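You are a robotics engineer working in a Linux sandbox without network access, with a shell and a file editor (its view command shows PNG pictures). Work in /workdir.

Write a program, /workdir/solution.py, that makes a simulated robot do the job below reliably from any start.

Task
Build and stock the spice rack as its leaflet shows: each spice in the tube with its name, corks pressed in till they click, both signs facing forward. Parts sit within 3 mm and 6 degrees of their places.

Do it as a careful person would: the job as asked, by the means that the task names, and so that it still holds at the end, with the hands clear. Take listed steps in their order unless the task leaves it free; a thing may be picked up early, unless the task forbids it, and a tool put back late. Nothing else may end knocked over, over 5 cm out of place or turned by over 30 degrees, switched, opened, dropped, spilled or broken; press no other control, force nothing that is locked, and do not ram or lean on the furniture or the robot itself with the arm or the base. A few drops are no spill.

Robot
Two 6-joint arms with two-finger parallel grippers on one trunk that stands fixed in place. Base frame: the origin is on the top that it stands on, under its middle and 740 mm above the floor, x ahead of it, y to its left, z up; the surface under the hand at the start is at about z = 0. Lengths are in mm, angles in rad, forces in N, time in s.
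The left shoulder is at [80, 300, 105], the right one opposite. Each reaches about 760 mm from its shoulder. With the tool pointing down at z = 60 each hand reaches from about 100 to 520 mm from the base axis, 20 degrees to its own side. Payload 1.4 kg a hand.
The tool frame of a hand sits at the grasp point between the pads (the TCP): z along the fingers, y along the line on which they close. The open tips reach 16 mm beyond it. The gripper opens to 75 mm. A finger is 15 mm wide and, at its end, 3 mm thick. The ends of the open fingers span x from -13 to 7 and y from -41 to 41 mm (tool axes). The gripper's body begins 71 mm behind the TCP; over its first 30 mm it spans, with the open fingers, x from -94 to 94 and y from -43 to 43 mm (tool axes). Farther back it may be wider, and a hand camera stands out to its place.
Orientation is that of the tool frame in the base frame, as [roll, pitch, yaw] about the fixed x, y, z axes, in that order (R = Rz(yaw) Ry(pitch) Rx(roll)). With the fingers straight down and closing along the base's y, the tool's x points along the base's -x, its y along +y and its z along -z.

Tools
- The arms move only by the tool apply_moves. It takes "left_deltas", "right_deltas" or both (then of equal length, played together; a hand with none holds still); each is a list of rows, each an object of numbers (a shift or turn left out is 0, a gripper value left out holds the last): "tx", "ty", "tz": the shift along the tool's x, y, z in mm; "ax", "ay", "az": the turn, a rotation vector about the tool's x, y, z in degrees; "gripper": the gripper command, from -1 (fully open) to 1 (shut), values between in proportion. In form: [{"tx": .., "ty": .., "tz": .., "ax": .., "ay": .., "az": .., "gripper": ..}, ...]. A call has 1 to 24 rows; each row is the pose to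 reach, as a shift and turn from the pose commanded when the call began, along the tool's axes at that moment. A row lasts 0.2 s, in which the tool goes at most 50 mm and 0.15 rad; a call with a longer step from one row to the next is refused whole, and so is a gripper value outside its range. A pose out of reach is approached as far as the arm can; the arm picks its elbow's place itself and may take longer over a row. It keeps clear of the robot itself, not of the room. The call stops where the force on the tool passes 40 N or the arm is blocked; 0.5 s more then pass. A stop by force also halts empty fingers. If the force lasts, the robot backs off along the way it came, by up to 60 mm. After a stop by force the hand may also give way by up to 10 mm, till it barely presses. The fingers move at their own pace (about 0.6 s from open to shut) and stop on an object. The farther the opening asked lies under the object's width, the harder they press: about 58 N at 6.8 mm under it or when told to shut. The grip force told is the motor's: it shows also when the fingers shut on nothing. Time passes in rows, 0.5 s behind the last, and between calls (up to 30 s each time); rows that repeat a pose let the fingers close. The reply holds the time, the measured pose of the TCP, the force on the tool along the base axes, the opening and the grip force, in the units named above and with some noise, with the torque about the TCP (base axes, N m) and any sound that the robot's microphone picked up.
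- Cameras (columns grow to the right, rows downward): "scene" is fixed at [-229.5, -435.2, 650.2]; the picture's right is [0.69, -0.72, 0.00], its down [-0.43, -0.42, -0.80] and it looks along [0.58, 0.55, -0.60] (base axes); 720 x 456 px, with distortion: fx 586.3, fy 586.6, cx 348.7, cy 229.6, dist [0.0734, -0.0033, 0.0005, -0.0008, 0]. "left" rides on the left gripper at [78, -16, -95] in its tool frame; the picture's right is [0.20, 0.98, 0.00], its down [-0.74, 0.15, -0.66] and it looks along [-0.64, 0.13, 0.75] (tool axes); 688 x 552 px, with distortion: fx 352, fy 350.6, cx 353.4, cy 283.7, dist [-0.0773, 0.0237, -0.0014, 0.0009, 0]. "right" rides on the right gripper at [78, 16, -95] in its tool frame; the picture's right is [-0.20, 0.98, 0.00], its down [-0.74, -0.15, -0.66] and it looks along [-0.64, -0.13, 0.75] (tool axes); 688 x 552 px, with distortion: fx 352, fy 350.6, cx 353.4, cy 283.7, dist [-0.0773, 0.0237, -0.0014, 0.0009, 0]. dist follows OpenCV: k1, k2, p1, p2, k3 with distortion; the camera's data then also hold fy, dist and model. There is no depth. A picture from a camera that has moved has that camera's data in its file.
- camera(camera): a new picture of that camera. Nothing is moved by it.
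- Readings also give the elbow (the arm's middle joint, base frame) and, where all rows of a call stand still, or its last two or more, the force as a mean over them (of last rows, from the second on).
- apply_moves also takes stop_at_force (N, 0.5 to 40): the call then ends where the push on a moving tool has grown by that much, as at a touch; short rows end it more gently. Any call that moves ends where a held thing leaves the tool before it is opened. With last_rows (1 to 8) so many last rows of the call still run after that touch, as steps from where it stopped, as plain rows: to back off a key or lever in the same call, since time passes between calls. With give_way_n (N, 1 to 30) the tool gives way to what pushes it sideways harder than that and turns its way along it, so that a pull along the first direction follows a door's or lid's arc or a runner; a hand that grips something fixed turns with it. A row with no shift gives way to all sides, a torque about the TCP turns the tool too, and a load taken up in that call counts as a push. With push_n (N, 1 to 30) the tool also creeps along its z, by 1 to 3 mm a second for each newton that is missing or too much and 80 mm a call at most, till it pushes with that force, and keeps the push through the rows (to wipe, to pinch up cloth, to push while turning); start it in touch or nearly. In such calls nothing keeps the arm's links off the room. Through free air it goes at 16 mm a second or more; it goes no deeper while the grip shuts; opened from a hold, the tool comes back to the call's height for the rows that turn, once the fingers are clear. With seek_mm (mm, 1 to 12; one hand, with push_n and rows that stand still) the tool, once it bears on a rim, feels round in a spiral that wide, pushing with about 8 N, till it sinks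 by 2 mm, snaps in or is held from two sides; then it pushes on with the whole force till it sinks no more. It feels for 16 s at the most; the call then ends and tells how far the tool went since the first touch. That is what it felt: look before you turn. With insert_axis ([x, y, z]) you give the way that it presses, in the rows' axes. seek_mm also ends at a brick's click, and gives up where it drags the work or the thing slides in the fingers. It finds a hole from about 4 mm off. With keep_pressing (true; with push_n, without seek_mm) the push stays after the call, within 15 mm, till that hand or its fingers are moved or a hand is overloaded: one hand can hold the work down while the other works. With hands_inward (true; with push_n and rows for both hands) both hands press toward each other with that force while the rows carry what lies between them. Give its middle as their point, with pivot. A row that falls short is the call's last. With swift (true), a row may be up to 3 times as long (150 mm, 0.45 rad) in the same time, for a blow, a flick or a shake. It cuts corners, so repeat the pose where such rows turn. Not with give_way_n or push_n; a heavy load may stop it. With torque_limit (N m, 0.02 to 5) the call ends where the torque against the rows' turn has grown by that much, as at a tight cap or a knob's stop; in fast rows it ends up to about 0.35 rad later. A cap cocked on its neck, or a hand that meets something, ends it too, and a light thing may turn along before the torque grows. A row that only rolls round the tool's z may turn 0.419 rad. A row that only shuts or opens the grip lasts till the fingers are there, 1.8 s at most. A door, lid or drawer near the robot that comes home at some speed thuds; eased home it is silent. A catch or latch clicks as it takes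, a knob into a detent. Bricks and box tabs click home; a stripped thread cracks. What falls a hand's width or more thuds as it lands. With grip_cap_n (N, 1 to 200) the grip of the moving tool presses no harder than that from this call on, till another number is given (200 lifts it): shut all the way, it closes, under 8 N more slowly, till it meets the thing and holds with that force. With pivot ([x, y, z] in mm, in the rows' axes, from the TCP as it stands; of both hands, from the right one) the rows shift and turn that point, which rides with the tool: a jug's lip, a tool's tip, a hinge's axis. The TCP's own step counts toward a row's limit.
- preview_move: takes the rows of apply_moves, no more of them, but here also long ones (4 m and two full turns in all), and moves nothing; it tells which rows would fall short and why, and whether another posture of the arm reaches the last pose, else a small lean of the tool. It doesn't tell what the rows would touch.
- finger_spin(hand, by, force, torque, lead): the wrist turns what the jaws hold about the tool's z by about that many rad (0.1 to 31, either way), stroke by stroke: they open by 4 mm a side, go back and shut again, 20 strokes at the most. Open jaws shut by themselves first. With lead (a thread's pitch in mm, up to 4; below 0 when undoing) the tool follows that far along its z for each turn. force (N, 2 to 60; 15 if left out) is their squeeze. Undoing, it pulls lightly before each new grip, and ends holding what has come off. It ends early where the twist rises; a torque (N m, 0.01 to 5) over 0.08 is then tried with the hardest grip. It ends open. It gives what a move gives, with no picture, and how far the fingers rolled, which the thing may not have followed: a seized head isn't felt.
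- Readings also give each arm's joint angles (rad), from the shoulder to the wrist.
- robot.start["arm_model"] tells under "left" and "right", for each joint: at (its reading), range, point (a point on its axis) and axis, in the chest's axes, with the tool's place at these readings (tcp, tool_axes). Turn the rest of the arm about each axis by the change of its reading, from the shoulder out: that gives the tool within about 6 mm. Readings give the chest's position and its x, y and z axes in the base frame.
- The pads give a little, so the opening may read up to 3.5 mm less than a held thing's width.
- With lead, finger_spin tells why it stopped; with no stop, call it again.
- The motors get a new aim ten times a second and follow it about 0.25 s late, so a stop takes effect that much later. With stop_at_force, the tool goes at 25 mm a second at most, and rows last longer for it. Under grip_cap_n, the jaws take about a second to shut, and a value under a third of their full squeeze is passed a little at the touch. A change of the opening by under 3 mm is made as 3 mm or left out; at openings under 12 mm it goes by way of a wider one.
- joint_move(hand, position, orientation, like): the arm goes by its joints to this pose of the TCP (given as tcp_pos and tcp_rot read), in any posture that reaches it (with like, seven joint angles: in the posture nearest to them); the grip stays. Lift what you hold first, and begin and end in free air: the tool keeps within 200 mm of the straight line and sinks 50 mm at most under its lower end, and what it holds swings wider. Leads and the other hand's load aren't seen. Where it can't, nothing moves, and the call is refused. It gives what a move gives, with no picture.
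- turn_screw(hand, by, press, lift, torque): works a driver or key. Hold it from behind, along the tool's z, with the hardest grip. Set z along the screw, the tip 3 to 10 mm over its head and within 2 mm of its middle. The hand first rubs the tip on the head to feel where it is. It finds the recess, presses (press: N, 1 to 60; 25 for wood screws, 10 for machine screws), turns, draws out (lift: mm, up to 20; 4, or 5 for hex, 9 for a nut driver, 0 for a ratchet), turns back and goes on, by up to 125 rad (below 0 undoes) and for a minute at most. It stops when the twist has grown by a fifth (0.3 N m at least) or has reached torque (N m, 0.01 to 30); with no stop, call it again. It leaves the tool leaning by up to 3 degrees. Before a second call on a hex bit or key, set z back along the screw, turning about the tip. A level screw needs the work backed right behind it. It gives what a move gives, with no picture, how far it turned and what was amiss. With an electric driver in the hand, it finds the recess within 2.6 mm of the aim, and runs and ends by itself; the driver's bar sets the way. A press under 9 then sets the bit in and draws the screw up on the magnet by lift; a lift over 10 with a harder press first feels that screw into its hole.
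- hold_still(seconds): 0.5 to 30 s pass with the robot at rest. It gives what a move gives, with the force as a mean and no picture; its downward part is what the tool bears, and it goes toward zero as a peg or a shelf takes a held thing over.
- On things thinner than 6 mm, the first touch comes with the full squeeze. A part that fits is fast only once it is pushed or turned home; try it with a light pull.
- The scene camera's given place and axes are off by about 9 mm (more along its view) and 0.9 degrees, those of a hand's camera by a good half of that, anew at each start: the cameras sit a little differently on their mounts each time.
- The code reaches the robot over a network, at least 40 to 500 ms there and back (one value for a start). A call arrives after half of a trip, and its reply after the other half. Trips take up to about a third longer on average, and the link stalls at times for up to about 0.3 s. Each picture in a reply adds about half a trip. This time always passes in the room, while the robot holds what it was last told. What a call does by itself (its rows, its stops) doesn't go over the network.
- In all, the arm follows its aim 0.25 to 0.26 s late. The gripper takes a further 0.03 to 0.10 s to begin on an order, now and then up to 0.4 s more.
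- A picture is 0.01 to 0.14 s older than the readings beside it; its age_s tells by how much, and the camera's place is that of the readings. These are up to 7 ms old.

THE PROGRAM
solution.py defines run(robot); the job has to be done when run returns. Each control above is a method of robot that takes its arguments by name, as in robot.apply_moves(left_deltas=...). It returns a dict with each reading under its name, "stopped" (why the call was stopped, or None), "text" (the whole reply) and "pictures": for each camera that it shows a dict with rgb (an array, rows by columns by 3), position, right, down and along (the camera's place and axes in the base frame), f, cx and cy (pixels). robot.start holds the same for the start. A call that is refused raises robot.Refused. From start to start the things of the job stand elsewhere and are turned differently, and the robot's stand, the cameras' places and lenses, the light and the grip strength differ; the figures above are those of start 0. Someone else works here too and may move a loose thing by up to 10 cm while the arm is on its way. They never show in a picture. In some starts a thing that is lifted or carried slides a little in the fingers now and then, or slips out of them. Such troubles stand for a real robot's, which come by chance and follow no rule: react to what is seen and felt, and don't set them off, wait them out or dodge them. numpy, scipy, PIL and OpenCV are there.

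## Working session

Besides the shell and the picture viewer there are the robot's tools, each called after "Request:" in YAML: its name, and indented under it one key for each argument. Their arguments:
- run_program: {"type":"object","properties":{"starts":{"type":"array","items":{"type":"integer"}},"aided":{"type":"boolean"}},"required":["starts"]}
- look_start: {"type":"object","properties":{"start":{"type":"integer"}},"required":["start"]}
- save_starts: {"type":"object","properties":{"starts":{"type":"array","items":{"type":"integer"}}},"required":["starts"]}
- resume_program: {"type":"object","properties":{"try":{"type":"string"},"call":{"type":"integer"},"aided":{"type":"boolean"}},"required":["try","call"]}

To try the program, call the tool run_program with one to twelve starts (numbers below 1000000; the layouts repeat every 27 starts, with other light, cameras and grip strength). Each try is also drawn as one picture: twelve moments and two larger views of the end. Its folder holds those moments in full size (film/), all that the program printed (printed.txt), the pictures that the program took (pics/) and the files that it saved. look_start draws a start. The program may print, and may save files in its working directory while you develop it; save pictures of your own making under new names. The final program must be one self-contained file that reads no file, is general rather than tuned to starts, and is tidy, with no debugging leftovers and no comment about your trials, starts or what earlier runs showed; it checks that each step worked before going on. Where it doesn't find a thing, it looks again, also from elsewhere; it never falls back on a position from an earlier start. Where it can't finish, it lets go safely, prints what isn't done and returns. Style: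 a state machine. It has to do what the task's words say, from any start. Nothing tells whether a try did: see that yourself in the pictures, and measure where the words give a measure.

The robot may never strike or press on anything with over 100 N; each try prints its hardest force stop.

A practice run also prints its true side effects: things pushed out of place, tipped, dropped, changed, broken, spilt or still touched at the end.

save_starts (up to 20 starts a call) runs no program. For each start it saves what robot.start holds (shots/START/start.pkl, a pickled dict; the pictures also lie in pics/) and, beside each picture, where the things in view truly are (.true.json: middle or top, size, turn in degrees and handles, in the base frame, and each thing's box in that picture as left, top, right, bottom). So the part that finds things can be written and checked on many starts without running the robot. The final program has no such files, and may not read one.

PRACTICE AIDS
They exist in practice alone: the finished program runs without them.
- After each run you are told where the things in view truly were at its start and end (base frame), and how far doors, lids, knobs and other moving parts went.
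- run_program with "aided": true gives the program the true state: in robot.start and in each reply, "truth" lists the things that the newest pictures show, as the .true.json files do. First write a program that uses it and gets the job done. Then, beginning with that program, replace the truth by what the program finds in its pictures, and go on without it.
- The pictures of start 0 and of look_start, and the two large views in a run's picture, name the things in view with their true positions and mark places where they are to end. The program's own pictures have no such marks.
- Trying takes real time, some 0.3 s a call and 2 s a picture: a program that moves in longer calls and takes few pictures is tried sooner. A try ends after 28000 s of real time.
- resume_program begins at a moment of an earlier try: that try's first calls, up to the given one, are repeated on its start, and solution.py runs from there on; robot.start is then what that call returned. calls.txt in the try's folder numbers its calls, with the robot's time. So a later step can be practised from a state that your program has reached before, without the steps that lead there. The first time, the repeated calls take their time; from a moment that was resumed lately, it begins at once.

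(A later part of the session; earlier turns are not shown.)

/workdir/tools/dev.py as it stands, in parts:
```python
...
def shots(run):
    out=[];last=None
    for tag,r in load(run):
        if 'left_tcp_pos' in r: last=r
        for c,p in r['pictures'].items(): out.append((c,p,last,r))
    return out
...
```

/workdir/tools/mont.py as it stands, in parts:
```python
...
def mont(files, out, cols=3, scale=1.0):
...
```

```bash
cd /workdir && cat lib/10_geometry.py lib/20_hand.py lib/30_shapes.py
```

```text
"""Builds and stocks the spice rack, following the steps of its leaflet.

The arms first calibrate themselves from their own pictures. The parts are then found by colour and
by fitting their edges, and a state machine takes each of them through planning, picking, carrying,
fitting and checking. Lengths are in mm and angles in rad; a pose is a 4 x 4 matrix.
"""

import itertools
import math
from dataclasses import dataclass, field
from enum import Enum, auto

import cv2
import numpy as np
from scipy import ndimage
from scipy.spatial import ConvexHull, cKDTree
from scipy.spatial.transform import Rotation

# ---------------------------------------------------------------------------------------------
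# Geometry
# ---------------------------------------------------------------------------------------------

DEG = math.pi / 180
X, Y, Z = np.eye(3)


def rot_x(a):
    c, s = math.cos(a), math.sin(a)
    return np.array([[1, 0, 0], [0, c, -s], [0, s, c]])


def rot_y(a):
    c, s = math.cos(a), math.sin(a)
    return np.array([[c, 0, s], [0, 1, 0], [-s, 0, c]])


def rot_z(a):
    c, s = math.cos(a), math.sin(a)
    return np.array([[c, -s, 0], [s, c, 0], [0, 0, 1]])


def turn(vector):
    return cv2.Rodrigues(np.array(vector, float))[0]


def turn_vector(R):
    return Rotation.from_matrix(R).as_rotvec()


def pose(R=None, p=None):
    T = np.eye(4)
    if R is not None:
        T[:3, :3] = R
    if p is not None:
        T[:3, 3] = p
    return T


def inv(T):
    return pose(T[:3, :3].T, -T[:3, :3].T @ T[:3, 3])


def apply(T, points):
    return np.asarray(points) @ T[:3, :3].T + T[:3, 3]


def shifted(T, by):
    return pose(T[:3, :3], T[:3, 3] + by)


def twist(v):
    """The pose of six numbers: a shift and a rotation vector."""
    return pose(turn(v[3:6]), v[:3])


def untwist(T):
    return np.r_[T[:3, 3], turn_vector(T[:3, :3])]


def between(A, B, share):
    R = A[:3, :3] @ turn(share * turn_vector(A[:3, :3].T @ B[:3, :3]))
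    return pose(R, A[:3, 3] + share * (B[:3, 3] - A[:3, 3]))


def norm(v):
    return np.linalg.norm(v, axis=-1)


def unit(v):
    v = np.asarray(v, float)
    return v / np.maximum(norm(v), 1e-9)[..., None]


def angle_between(u, v):
    return math.acos(np.clip(unit(u) @ unit(v), -1, 1))


def cross_matrix(v):
    return np.cross(np.eye(3), v[..., None, :])


def grid(*axes):
    return np.stack(np.meshgrid(*axes, indexing="ij"), -1).reshape(-1, len(axes)).astype(float)


# ---------------------------------------------------------------------------------------------
# Kinematics
# ---------------------------------------------------------------------------------------------

SIDE = {"left": 1.0, "right": -1.0}
JOINT_LOW = np.array([-2.58, -1.535, 0.035, -1.535, -1.535, -2.059])
JOINT_HIGH = np.array([2.58, 2.059, 3.054, 1.535, 1.535, 2.059])
JOINT_AXIS = (2, 1, 1, 1, 0, 2)
UPPER_ARM = 264.0
FOREARM = np.array([-60.0, 0.0, 245.0])
WRIST = 74.0
TOOL = np.array([44.0, 0.0, 166.3])
LINK_MASSES = ((1, 1.47, (0, 0, 132)), (2, 0.98, (-55, 0, 121)), (3, 0.47, (0, 0, 55)),
               (4, 0.40, (20, 0, 5)), (5, 0.75, (5, 0, 85)))
FLEX = np.array([0, 0.035, 0.06, 0.2, 0.7, 0]) * DEG


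def shoulder(hand):
    return np.array([60.0, 300.0 * SIDE[hand], 105.0])


def links(hand, q):
    """The frames of the six links, and last that of the tool."""
    steps = (pose(rot_z(q[0]), shoulder(hand)), pose(rot_y(q[1]), 20 * X), pose(rot_y(q[2]), UPPER_ARM * Z),
             pose(rot_y(q[3]), FOREARM), pose(rot_x(q[4]), WRIST * Z), pose(rot_z(q[5])), pose(None, TOOL))
    return list(itertools.accumulate(steps, np.matmul))


def inverse(hand, T):
    """The elbow-up joint angles for a tool pose, or None if it is too far off."""
    w = T[:3, 3] - T[:3, :3] @ TOOL - shoulder(hand)
    swing = math.atan2(w[1], w[0])
    M = rot_z(-swing) @ T[:3, :3]
    pitch = math.atan2(M[0, 2], M[2, 2]) % (2 * math.pi)
    out = math.hypot(w[0], w[1]) - 20 - WRIST * math.sin(pitch)
    up = w[2] - WRIST * math.cos(pitch)
    fore = math.hypot(FOREARM[0], FOREARM[2])
    c = (out * out + up * up - UPPER_ARM ** 2 - fore ** 2) / (2 * UPPER_ARM * fore)
    if abs(c) > 1:
        return None
    bend = math.acos(c)
    lift = math.atan2(out, up) - math.atan2(fore * math.sin(bend), UPPER_ARM + fore * c)
    elbow = bend + math.atan2(-FOREARM[0], FOREARM[2])
    return np.array([swing, lift, elbow, pitch - lift - elbow, -math.asin(max(-1.0, min(1.0, M[1, 2]))),
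                     math.atan2(M[1, 0], M[1, 1])])


def joint_room(q):
    return float(min((q - JOINT_LOW).min(), (JOINT_HIGH - q).min()))


def sag(hand, q):
    """How far each joint bends under the weight of the arm."""
    frames = links(hand, q)
    torque = np.zeros(6)
    for link, mass, centre in LINK_MASSES:
        p = apply(frames[link], centre)
        for j in range(link + 1):
            lever, axis = p - frames[j][:3, 3], frames[j][:3, JOINT_AXIS[j]]
            torque[j] += 9.81e-3 * mass * (lever[0] * axis[1] - lever[1] * axis[0])
    return FLEX * torque


def polar_pose(hand, swing, out, height, tilt, roll=0, side=0):
    """A tool pose around an arm's own axis; the angles are in degrees."""
    R = rot_z(swing * DEG) @ rot_y(math.pi - tilt * DEG) @ rot_x(side * DEG) @ rot_z(roll * DEG)
    return pose(R, shoulder(hand) * [1, 1, 0] + rot_z(swing * DEG) @ [out, 0, height])


class Calibration:
    """What turns an arm's readings into the true poses of its tool and its camera."""

    def __init__(self, hand, told_mount):
        self.hand = hand
        self.told_mount = told_mount
        self.mount = told_mount
        self.offsets = np.zeros(6)

    def true_angles(self, q):
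        return q + self.offsets + sag(self.hand, q)

    def motor_angles(self, q):
        return q - self.offsets - sag(self.hand, q)

    def tool(self, q):
        return links(self.hand, self.true_angles(q))[-1]

    def camera(self, q):
        return self.tool(q) @ self.mount


# ---------------------------------------------------------------------------------------------
# The shape of a hand, in tool axes
# ---------------------------------------------------------------------------------------------

OPEN = 75.0
FINGER_TIP = 16.0


def prism(*slices):
    """The corners of a convex piece, from rectangles given as (z, x0, x1, y0, y1)."""
    return np.array([(x, y, z) for z, x0, x1, y0, y1 in slices for x in (x0, x1) for y in (y0, y1)], float)


FINGER_PIECES = (prism((16, -8, 5.5, 0, 3), (-12, -31, 5.5, 0, 7.7)),
                 prism((-12, -31, 5.5, 0, 7.7), (-38, -55, 5.5, 0, 18.6), (-58, -80, 5.5, 0, 27)),
                 prism((-58, -80, 5.5, 0, 27), (-72, -94, 5.5, 0, 31), (-82, -94, 5.5, 0, 31)))
PALM_PIECES = (prism((-70, -94, 6, -43, 43), (-104, -94, 6, -43, 43)),
               prism((-104, -75, -13, -31, 31), (-170, -75, -13, -31, 31)))
FINGER_LINES = {"tip": ((5.06, 3.0, 14.8), (5.27, 6.9, -7.9)), "flank": ((5.32, 9.0, -15.3), (5.39, 22.5, -47.7)),
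                "back": ((-13.2, -0.2, 7.5), (-50.5, 2.3, -33.4)), "end": ((3.9, 0.9, 16.0), (4.3, 2.1, 16.0))}


def finger_points(points, gap, side):
    return (np.asarray(points) + [0, gap / 2, 0]) * [1, side, 1]


def finger_outline(hand, gap):
    """Samples of those edges of the fingers that their own camera sees against the background."""
    samples = []
    for side in (-1, 1):
        for name, (a, b) in FINGER_LINES.items():
            if name == "back" and gap < (60 if side * SIDE[hand] < 0 else 30):
                continue
            samples.append(line(finger_points(a, gap, side), finger_points(b, gap, side), X, X, 2.0))
    return np.vstack(samples)



def line(a, b, face, other_face, step=4.0):
    a, b = np.array(a, float), np.array(b, float)
    n = max(1, round(norm(b - a) / step))
    points = a + ((np.arange(n) + 0.5) / n)[:, None] * (b - a)
    return np.c_[points, np.tile(np.r_[unit(b - a), face, other_face], (n, 1))]
```

```bash
cd /workdir && cat lib/40_vision.py lib/50_calibrate.py tools/dev.py tools/build.sh
```

```text
# ---------------------------------------------------------------------------------------------
# Pictures and edge fitting
# ---------------------------------------------------------------------------------------------

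ORIENTATIONS = 8


def told_pose(data):
    u, _, v = np.linalg.svd(np.c_[data["right"], data["down"], data["along"]])
    return pose(u @ v, data["position"])


def sample(image, uv):
    uv = np.asarray(uv, np.float32)
    flat = uv.reshape(-1, 2)
    padded = np.resize(flat, (len(flat) // 512 + 1, 512, 2))
    out = cv2.remap(image, padded, None, cv2.INTER_LINEAR, borderMode=cv2.BORDER_REPLICATE)
    return out.reshape((-1,) + image.shape[2:])[:len(flat)].reshape(uv.shape[:-1] + image.shape[2:])


class Picture:
    """A picture from a hand camera, with the joint angles and the opening that it was taken at."""

    def __init__(self, data, calibration, gap):
        self.rgb = np.ascontiguousarray(data["rgb"], np.uint8)
        self.focal = np.array([data["f"], data.get("fy", data["f"])], float)
        self.centre = np.array([data["cx"], data["cy"]], float)
        self.dist = np.array(data.get("dist", np.zeros(5)), float)
        self.calibration = calibration
        self.hand = calibration.hand
        self.gap = gap
        self.q = inverse(self.hand, told_pose(data) @ inv(calibration.told_mount))
        self.T = calibration.camera(self.q)
        self.smooth = cv2.GaussianBlur(self.rgb.astype(np.float32), (0, 0), 0.8)
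        self.clear = None
        self.strength = {}

    def pixels(self, c):
        """The pixels of points given in the camera's frame."""
        n = np.clip(c[..., :2] / np.maximum(c[..., 2:], 1.0), -3, 3)
        x, y = n[..., 0], n[..., 1]
        k1, k2, p1, p2, k3 = self.dist
        r2 = x * x + y * y
        gain = 1 + r2 * (k1 + r2 * (k2 + r2 * k3))
        bent = np.stack([x * gain + 2 * p1 * x * y + p2 * (r2 + 2 * x * x),
                         y * gain + 2 * p2 * x * y + p1 * (r2 + 2 * y * y)], -1)
        return np.where(c[..., 2:] > 1.0, bent * self.focal + self.centre, -1e3)

    def project(self, points):
        return self.pixels((points - self.T[:3, 3]) @ self.T[:3, :3])

    def rays(self, uv):
        K = np.array([[self.focal[0], 0, self.centre[0]], [0, self.focal[1], self.centre[1]], [0, 0, 1]])
        return cv2.undistortPoints(np.asarray(uv, float)[:, None], K, self.dist)[:, 0]

    def index(self, uv):
        h, w = self.rgb.shape[:2]
        return np.clip(uv[..., 1] + 0.5, 0, h - 1).astype(int), np.clip(uv[..., 0] + 0.5, 0, w - 1).astype(int)

    def clear_mask(self):
        """Where the picture isn't covered by the hand that took it."""
        if self.clear is None:
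            covered = np.zeros(self.rgb.shape[:2], np.uint8)
            fingers = [finger_points(p, self.gap, side) for p in FINGER_PIECES for side in (-1, 1)]
            for piece in fingers + list(PALM_PIECES):
                cloud = np.vstack([piece, (piece[:, None] + piece).reshape(-1, 3) / 2])
                uv = self.pixels(apply(inv(self.calibration.mount), cloud))
                cv2.fillConvexPoly(covered, cv2.convexHull(np.rint(uv[uv[:, 0] != -1e3]).astype(np.int32)), 1)
            covered[[0, -1]] = covered[:, [0, -1]] = 1
            self.clear = cv2.dilate(covered, np.ones((9, 9), np.uint8)) == 0
        return self.clear

    def shows(self, uv):
        return self.clear_mask()[self.index(uv)]

    def edge_strength(self, slack):
        """For each orientation, how clear an edge runs within so many pixels, from 0 to 255."""
        if slack not in self.strength:
            gx, gy = (cv2.Sobel(self.smooth, -1, *d, scale=1 / 8) for d in ((1, 0), (0, 1)))
            xx, xy, yy = (gx * gx).sum(2), (gx * gy).sum(2), (gy * gy).sum(2)
            level = 0.03 * (self.smooth.mean(2) + 30)
            angles = np.arange(ORIENTATIONS) * math.pi / ORIENTATIONS
            across = [np.sqrt(np.abs(float(s * s) * xx - float(2 * s * c) * xy + float(c * c) * yy))
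                      for s, c in zip(np.sin(angles), np.cos(angles))]
            disc = cv2.getStructuringElement(cv2.MORPH_ELLIPSE, (2 * slack + 1, 2 * slack + 1))
            maps = []
            for k in range(ORIENTATIONS):
                e = (np.maximum(across[k] - 1.5 * across[k - ORIENTATIONS // 2], 0) / level) ** 2
                maps.append(cv2.GaussianBlur(cv2.dilate((255 * e / (1 + e)).astype(np.uint8), disc), (0, 0), 0.3 + slack / 2))
            self.strength[slack] = np.stack(maps)
        return self.strength[slack]

    def edge_score(self, c, along, slack):
        """How clear the edges are at samples that are given in the camera's frame."""
        uv = self.pixels(c)
        d = along[..., :2] * c[..., 2:] - c[..., :2] * along[..., 2:]
        k = np.rint(np.arctan2(d[..., 1], d[..., 0]) * ORIENTATIONS / math.pi).astype(int) % ORIENTATIONS
        return self.edge_strength(slack)[(k, *self.index(uv))] / 255.0, uv

    def nearest_edges(self, uv, normal, reach):
        """For each pixel: the offset along its normal of the best edge near it, and that edge's weight."""
        d = np.arange(-reach - 1.5, reach + 1.6, 0.5)
        sideways = np.array([-1.5, 0, 1.5])[:, None, None, None] * (normal[:, ::-1] * [1, -1])[:, None]
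        profile = sample(self.smooth, uv[:, None] + d[:, None] * normal[:, None] + sideways).mean(0)
        slope = norm(profile[:, 4:] - profile[:, :-4]) / (0.04 * (profile[:, 2:-2].mean(2) + 30))
        left, mid, right = slope[:, :-2], slope[:, 1:-1], slope[:, 2:]
        d = d[3:-3]
        merit = np.where((mid >= left) & (mid > right), mid / (mid + 4), 0) * np.exp(-(d / reach) ** 2)
        best = np.arange(len(uv)), merit.argmax(1)
        bend = np.minimum(left[best] - 2 * mid[best] + right[best], -1e-6)
        offset = d[best[1]] + np.clip(0.25 * (left[best] - right[best]) / bend, -0.25, 0.25)
        return offset, np.where(merit[best] > 0, mid[best] ** 2 / (mid[best] ** 2 + 1), 0)


@dataclass
class Fit:
    x: np.ndarray
    support: float
    count: int
    information: np.ndarray


def edge_terms(picture, edges, to_camera, x, reach):
    """The misses of edge samples in pixels, their weights and their slopes with respect to x."""
    T = to_camera(x)
    uv = picture.pixels(apply(T, edges[:, :3]))
    tangent = unit(picture.pixels(apply(T, edges[:, :3] + 0.1 * edges[:, 3:6])) - uv)
    normal = tangent[:, ::-1] * [1, -1]
    slopes = [((picture.pixels(apply(to_camera(x + 1e-4 * e), edges[:, :3])) - uv) * normal).sum(1) / 1e-4
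              for e in np.eye(len(x))]
    return *picture.nearest_edges(uv, normal, reach), np.array(slopes).T


def fit_edges(views, x, reaches=(4, 3, 2, 2), mean=0.0):
    """Fits x, in units of its prior's spread, to views given as (picture, edges, x -> pose in the camera)."""
    views = [view for view in views if len(view[1])]
    if not views:
        return Fit(x, 0.0, 0, np.eye(len(x)))
    for reach in reaches:
        miss, weight, J = map(np.concatenate, zip(*(edge_terms(*view, x, reach) for view in views)))
        step = np.zeros(len(x))
        for _ in range(6):
            w = 0.5 * weight / (1 + ((miss - J @ step) / (0.35 * reach)) ** 2) ** 2
            H = (J.T * w) @ J + np.eye(len(x))
            step = np.linalg.solve(H, J.T @ (w * miss) - (x - mean))
        x = x + step
    return Fit(x, float(np.mean(weight * np.exp(-((miss - J @ step) / 1.2) ** 2))), len(miss), H)


def search_edges(views, size, slacks, tries=600):
    """A random search for the x of fit_edges, which narrows round by round."""
    rng = np.random.default_rng(size)
    views = [view for view in views if len(view[1])]
    mean, cov, best = np.zeros(size), 1.5 * np.eye(size), np.zeros(size)
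    for slack in slacks:
        xs = np.vstack([best, rng.multivariate_normal(mean, cov, tries)])
        score = -0.3 * (xs ** 2).sum(1)
        for picture, edges, to_camera in views:
            few = edges[::len(edges) // 120 + 1]
            Ts = np.array([to_camera(x) for x in xs])
            R = Ts[:, :3, :3].transpose(0, 2, 1)
            score += picture.edge_score(few[:, :3] @ R + Ts[:, None, :3, 3], few[:, 3:6] @ R, slack)[0].sum(1)
        elite = xs[np.argsort(-score)[:tries // 25]]
        best, mean, cov = elite[0], elite.mean(0), 1.5 * np.cov(elite.T) + 0.03 * cov
    return best


# ---------------------------------------------------------------------------------------------
# Self-calibration
# ---------------------------------------------------------------------------------------------

MOUNT_SPREAD = np.array([4, 4, 6, 0.5 * DEG, 0.5 * DEG, 0.5 * DEG])
FITTED_MOUNT_SPREAD = np.array([0.3, 0.3, 0.3, 0.15 * DEG, 0.15 * DEG, 0.15 * DEG])
OFFSET_SPREAD = np.array([1, 1, 1, 3, 3, 3]) * DEG
PICTURE_SPREAD = np.array([0.35, 0.35, 0.35, 0.1 * DEG, 0.1 * DEG, 0.1 * DEG])


def fit_mount(calibration, pictures):
    """Finds where a camera sits on its hand, from the outline of the fingers. Returns the fit's support."""
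    def to_camera(x):
        return inv(calibration.told_mount @ twist(x * MOUNT_SPREAD))

    views = [(p, finger_outline(p.hand, p.gap), to_camera) for p in pictures]
    fit = fit_edges(views, search_edges(views, 6, (14, 14, 8, 8, 4, 4)), (8, 6, 4, 3, 2, 2))
    calibration.mount = inv(to_camera(fit.x))
    return fit.support


def feature_tracks(pictures):
    """Features seen in three or more pictures, as rows of picture number, track number and ray."""
    sift = cv2.SIFT_create(1400, contrastThreshold=0.02, enable_precise_upscale=True)
    features = []
    for p in pictures:
        mask = cv2.erode(p.clear_mask().astype(np.uint8), np.ones((9, 9), np.uint8))
        keys, looks = sift.detectAndCompute(cv2.cvtColor(p.rgb, cv2.COLOR_RGB2GRAY), mask)
        if len(keys) < 20:
            features.append(None)
        else:
            features.append((p.rays([k.pt for k in keys]), np.sqrt(looks / looks.sum(1, keepdims=True))))
    track_of = {}
    for (i, a), (j, b) in itertools.combinations([f for f in enumerate(features) if f[1] is not None], 2):
        likeness = a[1] @ b[1].T
        first = likeness.argmax(1)
        top = np.sqrt(np.maximum(2 + 2 * np.partition(-likeness, 1, axis=1)[:, :2], 0))
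        m = np.flatnonzero((top[:, 0] < 0.75 * top[:, 1]) & (likeness.argmax(0)[first] == np.arange(len(first))))
        m = m[rays_meet(pictures[i].T, a[0][m], pictures[j].T, b[0][first[m]])]
        if len(m) < 12:
            continue
        _, good = cv2.findEssentialMat(a[0][m], b[0][first[m]], np.eye(3), cv2.RANSAC, 0.999, 0.003, 300)
        if good is None or good.sum() < 10:
            continue
        for k in m[good[:, 0] > 0]:
            one, other = track_of.setdefault((i, k), {i: k}), track_of.setdefault((j, first[k]), {j: first[k]})
            if not one.keys() & other.keys():
                one.update(other)
                track_of.update({key: one for key in other.items()})
    tracks = [t for t in {id(t): t for t in track_of.values()}.values() if len(t) >= 3]
    return np.array([(i, n, *features[i][0][k]) for n, t in enumerate(tracks) for i, k in t.items()]).reshape(-1, 4)


def world_rays(R, rays):
    return unit((R @ np.c_[rays, np.ones(len(rays))][:, :, None])[:, :, 0])


def rays_meet(A, a, B, b):
    """Which pairs of rays could meet, given how roughly the uncalibrated cameras are known."""
    u, v, base = world_rays(A[:3, :3], a), world_rays(B[:3, :3], b), unit(B[:3, 3] - A[:3, 3])
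    return (np.abs(np.cross(u, v) @ base) < 0.25) & ((u - v) @ base > -0.2)


class Bundle:
    """Fits the arms' joint offsets, the cameras' poses and the features' places together."""

    def __init__(self, pictures):
        self.pictures = pictures
        self.calibrations = list({p.hand: p.calibration for p in pictures}.values())
        self.mounts = [c.mount for c in self.calibrations]
        self.arm_spread = np.r_[OFFSET_SPREAD, FITTED_MOUNT_SPREAD]
        self.x = np.zeros(12 * len(self.calibrations) + 6 * len(pictures))
        rows = feature_tracks(pictures)
        self.seen_in, self.track, self.ray = rows[:, 0].astype(int), rows[:, 1].astype(int), rows[:, 2:]
        self.points = None
        self.miss = np.zeros(0)

    def camera(self, n, x):
        p = self.pictures[n]
        k = self.calibrations.index(p.calibration)
        arm = x[12 * k:12 * k + 12] * self.arm_spread
        p.calibration.offsets, p.calibration.mount = arm[:6], self.mounts[k] @ twist(arm[6:])
        return p.calibration.camera(p.q) @ twist(x[self.columns(n)[12:]] * PICTURE_SPREAD)

    def columns(self, n):
        k = self.calibrations.index(self.pictures[n].calibration)
        return np.r_[12 * k + np.arange(12), 12 * len(self.calibrations) + 6 * n + np.arange(6)]

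    def linearise(self):
        """Brings the pictures' poses up to date, and returns their slopes with respect to x."""
        G = np.zeros((len(self.pictures), 6, len(self.x)))
        for n, p in enumerate(self.pictures):
            moved = [self.camera(n, self.x + 1e-3 * (np.arange(len(self.x)) == k)) for k in self.columns(n)]
            p.T = self.camera(n, self.x)
            G[n][:, self.columns(n)] = np.array([untwist(inv(p.T) @ T) for T in moved]).T / 1e-3
        return G.reshape(-1, len(self.x))

    def triangulate(self, Ts, weight):
        d = world_rays(Ts[:, :3, :3], self.ray)
        M = (np.eye(3) - d[:, :, None] * d[:, None, :]) * weight[:, None, None]
        A, b = np.zeros((self.track.max() + 1, 3, 3)), np.zeros((self.track.max() + 1, 3, 1))
        np.add.at(A, self.track, M)
        np.add.at(b, self.track, M @ Ts[:, :3, 3:])
        return np.linalg.solve(A + 1e-9 * np.eye(3), b)[:, :, 0]

    def feature_terms(self, tolerance, afresh):
        """The features' normal equations in the cameras' poses, and how to move the features after a step."""
        Ts = np.array([p.T for p in self.pictures])[self.seen_in]
        if afresh:
            self.points = self.triangulate(Ts, np.ones(len(Ts)))
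        c = ((self.points[self.track] - Ts[:, :3, 3])[:, None] @ Ts[:, :3, :3])[:, 0]
        depth, focal = np.maximum(c[:, 2:], 20), self.pictures[0].focal[0]
        r = (c[:, :2] / depth - self.ray) * focal
        self.miss = norm(r) + 1e3 * (c[:, 2] < 60)
        w = (1 / (tolerance ** 2 + self.miss ** 2) * (c[:, 2] > 60))[:, None, None]
        P = np.concatenate([np.tile(np.eye(2), (len(c), 1, 1)), -(c[:, :2] / depth)[:, :, None]], 2) * (focal / depth)[:, None]
        Jp, Jc = P @ Ts[:, :3, :3].transpose(0, 2, 1), np.concatenate([-P, P @ cross_matrix(c)], 2)
        wp, wc = (Jp * w).transpose(0, 2, 1), (Jc * w).transpose(0, 2, 1)
        n, m = len(self.pictures), len(self.points)
        V, U, W = np.zeros((m, 3, 3)), np.zeros((n, 6, 6)), np.zeros((m, n, 6, 3))
        gp, gc = np.zeros((m, 3, 1)), np.zeros((n, 6, 1))
        np.add.at(V, self.track, wp @ Jp)
        np.add.at(gp, self.track, wp @ r[:, :, None])
        np.add.at(U, self.seen_in, wc @ Jc)
        np.add.at(gc, self.seen_in, wc @ r[:, :, None])
        W[self.track, self.seen_in] = wc @ Jp
        W, self.point_cov = W.reshape(m, 6 * n, 3), np.linalg.inv(V + 1e-6 * np.eye(3))
        WV = W @ self.point_cov
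        H = -np.tensordot(WV, W, ((0, 2), (0, 2)))
        H.reshape(n, 6, n, 6)[np.arange(n), :, np.arange(n)] += U
        return H, gc.ravel() - (WV @ gp).sum(0)[:, 0], lambda step: -(self.point_cov @ gp)[:, :, 0] - step @ WV

    def solve(self, tolerances, flat_terms=None):
        for tolerance in tolerances:
            G = self.linearise()
            H, g, point_step = self.feature_terms(tolerance, tolerance > 4)
            for more_H, more_g in flat_terms() if flat_terms else ():
                H, g = H + more_H, g + more_g
            step = -np.linalg.solve(G.T @ H @ G + np.eye(len(self.x)), G.T @ g + self.x)
            self.x += step
            self.points += point_step(G @ step)
        self.linearise()
        for p in self.pictures:
            p.clear = None

    def sure_points(self):
        """The features whose places are well known."""
        good = np.bincount(self.track, self.miss < 1.0)
        return self.points[(good >= 3) & (np.trace(self.point_cov, axis1=1, axis2=2) < 25)]

import sys,pickle,glob,time,warnings,os
sys.path.insert(0,'/workdir/tools')
from lib_all import *
import lib_all
from PIL import Image
from mont import mont
np.set_printoptions(precision=2,suppress=True,linewidth=170)
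def load(run): return pickle.load(open(f'/workdir/runs/{run}/log.pkl','rb'))
def tcp(r,h): return pose(Rotation.from_euler('xyz',r[h+'_tcp_rot']).as_matrix(), r[h+'_tcp_pos'])
def shots(run):
    out=[];last=None
    for tag,r in load(run):
        if 'left_tcp_pos' in r: last=r
        for c,p in r['pictures'].items(): out.append((c,p,last,r))
    return out
def truth(run):
    d={}
    for tag,r in load(run):
        for t in r.get('truth',[]) or []: d[(t['name'],tuple(t['centre']))]=t
    return list(d.values())
RUNS=sorted((r.split('/')[-1] for r in glob.glob('/workdir/runs/006_*')),key=lambda r:int(r.split('start')[1]))
def calibrated(run,verbose=False):
    S=shots(run);cal={}
    f=f'/workdir/runs/{run}/cal.pkl'
    if os.path.exists(f) and not verbose:
        cal,b,Ts=pickle.load(open(f,'rb'))
        b.pictures=[Picture(s[1],cal[s[0]],s[2][s[0]+'_finger_gap']) for s in S[9:] if s[0]!='scene']
        for p,T in zip(b.pictures,Ts): p.T=T
        return cal,b
    for h in SIDE:
        M=[untwist(inv(tcp(s[2],h))@told_pose(s[1])) for s in S if s[0]==h];cal[h]=Calibration(h,twist(np.mean(M,0)))
        t=time.time();sup=fit_mount(cal[h],[Picture(s[1],cal[h],s[2][h+'_finger_gap']) for s in S[3:9] if s[0]==h])
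        if verbose: print(run,h,'%.2f %.1fs'%(sup,time.time()-t),untwist(inv(cal[h].told_mount)@cal[h].mount)*[1,1,1,57.3,57.3,57.3])
    P=[Picture(s[1],cal[s[0]],s[2][s[0]+'_finger_gap']) for s in S[9:] if s[0]!='scene']
    t=time.time();b=Bundle(P);t1=time.time();b.solve((30,20,10,6,3,2,1,.7,.6,.6))
    if verbose:
        pts=b.sure_points();tb=pts[(abs(pts[:,2])<7)&(pts[:,1]>330)]
        print('  %.1f+%.1fs'%(t1-t,time.time()-t1),len(b.points),len(pts),'inl %.2f'%(b.miss<1).mean(),'min/pic',np.sort(np.bincount(b.seen_in,b.miss<1))[:3],'nudge %.2f'%b.x[24:].std(),'table',len(tb),np.percentile(tb[:,2],[25,50,75]) if len(tb) else 0)
        for k in (0,1): print('    ',b.x[12*k:12*k+6]*OFFSET_SPREAD/DEG,b.x[12*k+6:12*k+12]*FITTED_MOUNT_SPREAD*[1,1,1,57.3,57.3,57.3])
    b.pictures=None;pickle.dump((cal,b,[p.T for p in P]),open(f,'wb'));b.pictures=P
    return cal,b
#!/bin/bash
cd /workdir; cat lib/*.py > tools/lib_all.py; [ "$1" = sol ] && cp tools/lib_all.py solution.py; true
```

```bash
cd /workdir && cat src/p3.py src/probe_head.py src/kin.py tools/align.py tools/mont.py; cat shots/0/pics/000_scene.true.json | head -c 5000; ls view start0 start0/pics
```

```text
SURVEY = {
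 'left': [(85, 280, 200, 20, -90, 35), (80, 260, 200, 15, 10, 20), (45, 330, 210, 15, 80, 15), (25, 240, 200, 15, 0, 0), (45, 220, 240, 30, -100, 10), (10, 310, 240, 25, -110, 25), (-5, 300, 210, 15, -40, 15), (-5, 200, 210, 18, 20, -15), (-30, 220, 200, 15, -20, 0), (-25, 320, 210, 25, -110, 35), (-45, 240, 220, 25, -110, 15), (-55, 260, 200, 15, -10, 10), (-40, 340, 200, 20, 40, -15), (-65, 170, 240, 35, 110, 0)],
 'right': [(-5, 240, 200, 15, -90, -5), (5, 300, 210, 15, -30, 15), (10, 210, 200, 15, 20, -15), (35, 220, 200, 15, -10, 0), (30, 230, 220, 30, 90, -25), (40, 330, 220, 25, 110, -35), (60, 270, 220, 35, 110, -35), (55, 260, 200, 15, 10, -10), (45, 340, 200, 20, -40, 15), (65, 170, 240, 35, -110, 0)]}
def tcp(r,h): return pose(Rotation.from_euler('xyz',r[h+'_tcp_rot']).as_matrix(), r[h+'_tcp_pos'])
def row(T0,T):
    D=np.linalg.inv(T0)@T; v=Rotation.from_matrix(D[:3,:3]).as_rotvec(degrees=True)
    return dict(zip(['tx','ty','tz','ax','ay','az'],map(float,[*D[:3,3],*v])))
def run(robot):
    keep('start', robot.start)
    rows={}
    for h in SIDE:
        T0=tcp(robot.start,h); w=T0[:2,3]-[60,300*SIDE[h]]; az=math.atan2(w[1],w[0]); out=np.array([math.cos(az),math.sin(az),0])
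        rows[h+'_deltas']=[row(T0,pose(Rotation.from_rotvec(np.cross(out,[0,0,1])*math.radians(t)).as_matrix()@T0[:3,:3],T0[:3,3]+[0,0,z]-out*b)) for z,t,b in [(20,1,0),(45,6,0),(70,12,8),(95,18,25),(110,22,45)]]
    r=keep('mv',robot.apply_moves(**rows))
    if 'out of reach' in r['text'] or r['stopped']: print(r['text'])
    for h in SIDE: jm(robot,h,polar(h,25*SIDE[h],250,300,65))
    for g in [-1,0,0.8]:
        r=keep('grip',robot.apply_moves(left_deltas=[{'gripper':g}],right_deltas=[{'gripper':g}])); cam(robot,'left'); cam(robot,'right')
    jm(robot,'right',polar('right',-50,220,260,35))
    for i,p in enumerate(SURVEY['left']):
        jm(robot,'left',polar('left',*p)); cam(robot,'left')
        if i in (0,13): cam(robot,'scene')
    jm(robot,'left',polar('left',50,220,260,35)); cam(robot,'scene')
    for p in SURVEY['right']:
        jm(robot,'right',polar('right',*p)); cam(robot,'right')
    pickle.dump(LOG, open('log.pkl', 'wb'))

import pickle, time
LOG = []
def keep(tag, r):
    LOG.append((tag, r))
    return r
def rpy(R):
    return [float(v) for v in Rotation.from_matrix(R).as_euler('xyz')]
def jm(robot, hand, T):
    a = inverse(hand, T)
    t = time.time()
    try:
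        r = robot.joint_move(hand=hand, position=[float(v) for v in T[:3, 3]], orientation=rpy(T[:3, :3]), like=[float(v) for v in reading_of(hand, a)])
    except robot.Refused as e:
        print('refused', e); return None
    print('jm %.1fs' % (time.time() - t), 't', r['t'], np.round(T[:3, 3], 1), np.round(np.array(r[hand + '_tcp_pos']) - T[:3, 3], 1), np.round(np.degrees(angles_of(hand, r[hand + '_joint angles']) - a), 1), r[hand+'_force'], r['stopped'])
    return keep('jm', r)
def cam(robot, c):
    t = time.time()
    r = robot.camera(camera=c)
    print('cam %.1fs' % (time.time() - t), r.get('t'))
    return keep('cam', r)
def polar(hand, az, r, z, tilt, roll=0, side=0):
    az = math.radians(az)
    R = tool_rotation(az, math.radians(tilt)) @ rot_x(math.radians(side)) @ rot_z(math.radians(roll))
    return pose(R, [60 + r * math.cos(az), 300 * SIDE[hand] + r * math.sin(az), z])
import math
import numpy as np
from scipy.spatial.transform import Rotation


def rot_x(a):
    c, s = math.cos(a), math.sin(a)
    return np.array([[1, 0, 0], [0, c, -s], [0, s, c]])


def rot_y(a):
    c, s = math.cos(a), math.sin(a)
    return np.array([[c, 0, s], [0, 1, 0], [-s, 0, c]])


def rot_z(a):
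    c, s = math.cos(a), math.sin(a)
    return np.array([[c, -s, 0], [s, c, 0], [0, 0, 1]])


def pose(R=None, p=None):
    T = np.eye(4)
    if R is not None:
        T[:3, :3] = R
    if p is not None:
        T[:3, 3] = p
    return T


SIDE = {"left": 1.0, "right": -1.0}
LOW = np.array([-2.58, -1.535, 0.035, -1.535, -1.535, -2.059])
HIGH = np.array([2.58, 2.059, 3.054, 1.535, 1.535, 2.059])
FORE = math.hypot(60, 245)
FORE_BEND = math.atan2(60, 245)


def angles_of(hand, q):
    s = -SIDE[hand]
    return np.array([s * q[0], q[1], q[3], q[4], s * (q[5] - math.pi / 2), s * q[6]])


def reading_of(hand, a):
    s = -SIDE[hand]
    return [s * a[0], a[1], 0.0, a[2], a[3], s * a[4] + math.pi / 2, s * a[5]]


def links(hand, a):
    T1 = pose(rot_z(a[0]), [60, 300 * SIDE[hand], 105])
    T2 = T1 @ pose(rot_y(a[1]), [20, 0, 0])
    T3 = T2 @ pose(rot_y(a[2]), [0, 0, 264])
    T4 = T3 @ pose(rot_y(a[3]), [-60, 0, 245])
    T5 = T4 @ pose(rot_x(a[4]), [0, 0, 74])
    T6 = T5 @ pose(rot_z(a[5]))
    return [T1, T2, T3, T4, T5, T6, T6 @ pose(None, [44, 0, 166.3])]


def forward(hand, a):
    return links(hand, a)[-1]


def inverse(hand, T):
    R = T[:3, :3]
    w = T[:3, 3] - R @ [44, 0, 166.3] - [60, 300 * SIDE[hand], 105]
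    a1 = math.atan2(w[1], w[0])
    M = rot_z(-a1) @ R
    a5 = -math.asin(max(-1, min(1, M[1, 2])))
    a6 = math.atan2(M[1, 0], M[1, 1])
    pitch = math.atan2(M[0, 2], M[2, 2]) % (2 * math.pi)
    r = math.hypot(w[0], w[1]) - 20 - 74 * math.sin(pitch)
    z = w[2] - 74 * math.cos(pitch)
    c = (r * r + z * z - 264 ** 2 - FORE ** 2) / (2 * 264 * FORE)
    if abs(c) > 1:
        return None
    bend = math.acos(c)
    a2 = math.atan2(r, z) - math.atan2(FORE * math.sin(bend), 264 + FORE * c)
    a3 = bend + FORE_BEND
    return np.array([a1, a2, a3, pitch - a2 - a3, a5, a6])


def tool_rotation(heading, tilt):
    """Fingers down, leaning out by tilt along heading; the camera trails behind."""
    return rot_z(heading) @ rot_y(math.pi - tilt)
from fitk import *
def aligned(run):
    Ts,X,T0,A,ci,pi,uv,e,RR=pickle.load(open(f'runs/{run}/sfm.pkl','rb'))
    M=[np.linalg.inv(forward('left',a))@t for a,t in zip(A,T0)];M=M[0]@v2T(np.array([T2v(np.linalg.inv(M[0])@m) for m in M]).mean(0))
    tau=np.array([grav('left',a) for a in A]);comp=np.radians([0,.035,.06,.2,.7,0])
    def f(x):
        G=v2T(x[:6]);s=1+x[6];Mm=M@v2T(x[7:13]);out=[]
        for a,t in zip(A+x[13:19]+tau*comp,Ts):
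            t=t.copy();t[:3,3]*=s;out.append(T2v(np.linalg.inv(forward('left',a)@Mm)@G@t)*[1,1,1,200,200,200])
        return np.r_[np.ravel(out),x[13:]*2]
    x=least_squares(f,np.zeros(19),loss='soft_l1',x_scale='jac').x
    G=v2T(x[:6]);Ts=Ts.copy();Ts[:,:3,3]*=1+x[6];Ts=G@Ts;X=(X*(1+x[6]))@G[:3,:3].T+G[:3,3]
    return Ts,X,M@v2T(x[7:13]),x[13:],(ci,pi,e)
def proj(p,T,P):
    c=(P-T[:3,3])@T[:3,:3];n=c[...,:2]/np.maximum(c[...,2:],1);r2=(n**2).sum(-1);k=p['dist'];x,y=n[...,0],n[...,1];g=1+k[0]*r2+k[1]*r2**2
    return np.stack([p['f']*(x*g+2*k[2]*x*y+k[3]*(r2+2*x*x))+p['cx'],p['fy']*(y*g+k[2]*(r2+2*y*y)+2*k[3]*x*y)+p['cy']],-1)
def gmask(S):
    G=[cv2.cvtColor(s[1]['rgb'],cv2.COLOR_RGB2GRAY) for s in S]
    return cv2.erode((np.percentile(np.array(G),85,axis=0)>125).astype(np.uint8),np.ones((9,9),np.uint8))
def ortho(S,Ts,F,ext,res,mask,maxd=330,facing=0.3):
    xs=np.arange(ext[0],ext[1],res);ys=np.arange(ext[3],ext[2],-res);P=np.stack([*np.meshgrid(xs,ys),np.zeros((len(ys),len(xs)))],-1)@F[:3,:3].T+F[:3,3]
    acc=[]
    for s,T in zip(S,Ts):
        v=T[:3,3]-F[:3,3]
        if np.linalg.norm(v)>maxd or v@F[:3,2]<facing*np.linalg.norm(v): continue
        uv=proj(s[1],T,P).astype(np.float32);im=cv2.remap(s[1]['rgb'],uv[...,0],uv[...,1],cv2.INTER_CUBIC).astype(np.float32)
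        im[cv2.remap(mask,uv[...,0],uv[...,1],cv2.INTER_NEAREST)==0]=np.nan;acc.append(im)
    print(len(acc),'views');return np.nan_to_num(np.nanmean(np.array(acc),0)).astype(np.uint8)
def grid(im,ext,res,step=10):
    im=im.copy()
    for x in np.arange(np.ceil(ext[0]/step)*step,ext[1],step):
        u=int(round((x-ext[0])/res));cv2.line(im,(u,0),(u,8),(0,0,255),1);cv2.putText(im,'%d'%x,(u-8,20),0,0.35,(0,0,255))
    for y in np.arange(np.ceil(ext[2]/step)*step,ext[3],step):
        v=int(round((ext[3]-y)/res));cv2.line(im,(0,v),(8,v),(0,0,255),1);cv2.putText(im,'%d'%y,(10,v+3),0,0.35,(0,0,255))
    return im
import sys, glob
from PIL import Image, ImageDraw
def mont(files, out, cols=3, scale=1.0):
    ims=[f if not isinstance(f,str) else Image.open(f).convert('RGB') for f in files]
    w=int(max(i.width for i in ims)*scale);h=int(max(i.height for i in ims)*scale)
    W=Image.new('RGB',(cols*w,((len(ims)+cols-1)//cols)*h))
    for k,im in enumerate(ims):
        im=im.resize((int(im.width*scale),int(im.height*scale)),Image.LANCZOS)
        if isinstance(files[k],str): ImageDraw.Draw(im).text((3,3),files[k].split('/')[-1],fill=(255,0,255))
        W.paste(im,((k%cols)*w,(k//cols)*h))
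    W.save(out)
if __name__=='__main__':
    mont(sys.argv[4:],sys.argv[1],int(sys.argv[2]),float(sys.argv[3]))
{"time_s": 0.0, "things": [{"name": "rack base", "centre": [405.0, 62.0, 11.0], "size": [216.0, 92.0, 22.0], "yaw": -81.0, "tilt": 0, "foot_top_z": [0.0, 22.0], "box": [323, 213, 457, 294]}, {"name": "top rail", "centre": [188.0, 114.0, 6.0], "size": [216.0, 48.0, 12.0], "yaw": 159.0, "tilt": 0, "foot_top_z": [0.0, 12.0], "box": [200, 272, 341, 335]}, {"name": "rack upright", "centre": [339.0, -115.0, 42.0], "size": [12.0, 46.0, 71.0], "yaw": -82.0, "tilt": 0, "foot_top_z": [7.0, 78.0], "box": [439, 284, 465, 331]}, {"name": "rack upright", "centre": [346.0, -171.0, 42.0], "size": [12.0, 46.0, 71.0], "yaw": -82.0, "tilt": 0, "foot_top_z": [7.0, 78.0], "box": [474, 301, 501, 348]}, {"name": "red-labelled tube", "centre": [369.0, 361.0, 53.0], "size": [28.0, 28.0, 105.0], "yaw": 61.0, "tilt": 0, "foot_top_z": [0.0, 105.0], "box": [249, 147, 269, 201]}, {"name": "long cinnamon bark", "centre": [436.0, 243.0, 45.0], "size": [12.0, 12.0, 80.0], "yaw": -89.0, "tilt": 0, "foot_top_z": [5.0, 85.0], "box": [323, 169, 330, 203]}, {"name": "blue-labelled tube", "centre": [435.0, 303.0, 58.0], "size": [28.0, 28.0, 105.0], "yaw": -89.0, "tilt": 0, "foot_top_z": [5.0, 110.0], "box": [297, 144, 313, 193]}, {"name": "vanilla pod bundle", "centre": [346.0, 242.0, 47.0], "size": [12.0, 12.0, 84.0], "yaw": -89.0, "tilt": 0, "foot_top_z": [5.0, 89.0], "box": [288, 186, 296, 222]}, {"name": "green-labelled tube", "centre": [124.0, 221.0, 53.0], "size": [28.0, 28.0, 105.0], "yaw": -127.0, "tilt": 0, "foot_top_z": [0.0, 105.0], "box": [178, 235, 207, 298]}, {"name": "lemongrass stalk", "centre": [256.0, 241.0, 47.0], "size": [12.0, 12.0, 84.0], "yaw": -89.0, "tilt": 0, "foot_top_z":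 [5.0, 89.0], "box": [247, 207, 258, 245]}, {"name": "header sign", "centre": [416.0, -133.0, 90.0], "size": [100.0, 3.0, 170.0], "yaw": -82.0, "tilt": 1, "foot_top_z": [5.0, 175.0], "box": [461, 205, 512, 298]}, {"name": "price sign", "centre": [276.0, -152.0, 23.0], "size": [60.0, 3.0, 36.0], "yaw": -82.0, "tilt": 0, "foot_top_z": [5.0, 41.0], "box": [425, 336, 467, 369]}, {"name": "cork stopper", "centre": [218.0, -3.0, 13.0], "size": [30.0, 30.0, 25.0], "yaw": -83.0, "tilt": 0, "foot_top_z": [0.0, 25.0], "box": [329, 314, 350, 338]}, {"name": "cork stopper", "centre": [133.0, -118.0, 13.0], "size": [30.0, 30.0, 25.0], "yaw": -126.0, "tilt": 0, "foot_top_z": [0.0, 25.0], "box": [345, 392, 368, 420]}, {"name": "cork stopper", "centre": [144.0, -56.0, 13.0], "size": [30.0, 30.0, 25.0], "yaw": -90.0, "tilt": 0, "foot_top_z": [0.0, 25.0], "box": [318, 362, 340, 388]}, {"name": "iron bridge", "centre": [410.0, -315.0, 27.0], "size": [132.0, 24.0, 8.0], "yaw": -90.0, "tilt": 0, "foot_top_z": [23.0, 31.0], "box": [561, 334, 660, 400]}]}start0:
pics

start0/pics:
000_left.json
000_left.png
000_right.json
000_right.png
000_scene.json
000_scene.png

view:
a.png
fing.pkl
g0.png
g1.png
g2.png
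```

View /workdir/start0/pics/000_scene.png

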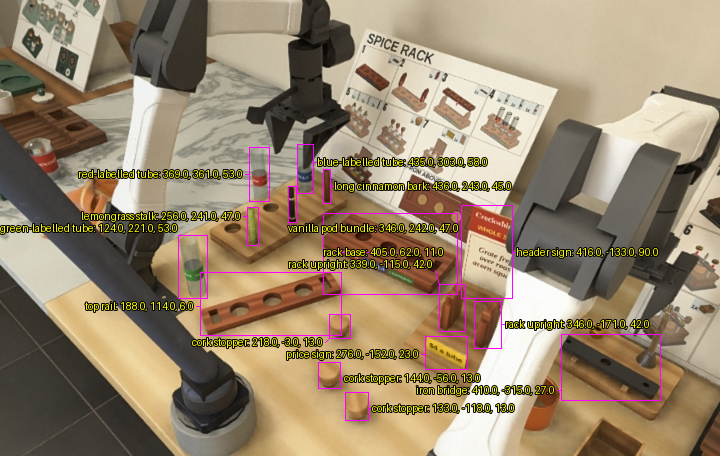

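```bash
cd /workdir && ls runs/006_start0/pics | head -80 | tr '\n' ' '; cat > /tmp/a.py <<'E'
from dev import *
S=shots('006_start0')
ims=[Image.fromarray(s[1]['rgb'][::-1,::-1]) for s in S[9:] if s[0]=='left']
mont(ims[:12],'/workdir/view/a.png',4,0.7)
E
cd tools && python /tmp/a.py 2>&1 || (PYTHONPATH=/workdir/tools python /tmp/a.py)
```

```text
000_left.json 000_left.png 000_right.json 000_right.png 000_scene.json 000_scene.png 006_left.json 006_left.png 007_right.json 007_right.png 009_left.json 009_left.png 010_right.json 010_right.png 012_left.json 012_left.png 013_right.json 013_right.png 017_left.json 017_left.png 018_scene.json 018_scene.png 020_left.json 020_left.png 022_left.json 022_left.png 025_left.json 025_left.png 027_left.json 027_left.png 029_left.json 029_left.png 032_left.json 032_left.png 034_left.json 034_left.png 036_left.json 036_left.png 039_left.json 039_left.png 041_left.json 041_left.png 043_left.json 043_left.png 046_left.json 046_left.png 048_left.json 048_left.png 049_scene.json 049_scene.png 051_scene.json 051_scene.png 053_right.json 053_right.png 055_right.json 055_right.png 058_right.json 058_right.png 060_right.json 060_right.png 062_right.json 062_right.png 065_right.json 065_right.png 067_right.json 067_right.png 069_right.json 069_right.png 072_right.json 072_right.png 074_right.json 074_right.png Traceback (most recent call last):
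  File "/tmp/a.py", line 1, in <module>
    from dev import *
ModuleNotFoundError: No module named 'dev'Traceback (most recent call last):
  File "/tmp/a.py", line 1, in <module>
    from dev import *
  File "/workdir/tools/dev.py", line 3, in <module>
    from lib_all import *
  File "/workdir/tools/lib_all.py", line 13, in <module>
    import cv2
ModuleNotFoundError: No module named 'cv2'
```

View /workdir/view/a.png

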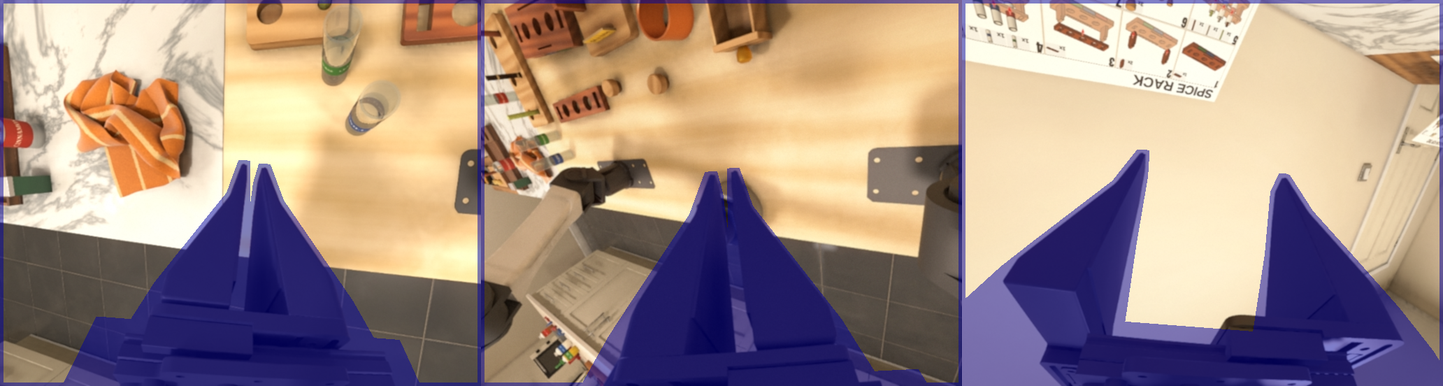

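```bash
cd /workdir && echo $PYTHONPATH; cat > /workdir/tools/py <<'E'
#!/bin/bash
/workdir/tools/build.sh; PYTHONDONTWRITEBYTECODE=1 PYTHONPATH=$PYTHONPATH:/workdir/tools exec python "$@"
E
chmod +x tools/py; sed -i 's/\[::-1,::-1\]//' /tmp/a.py; tools/py /tmp/a.py
```

```text
(no output)
```

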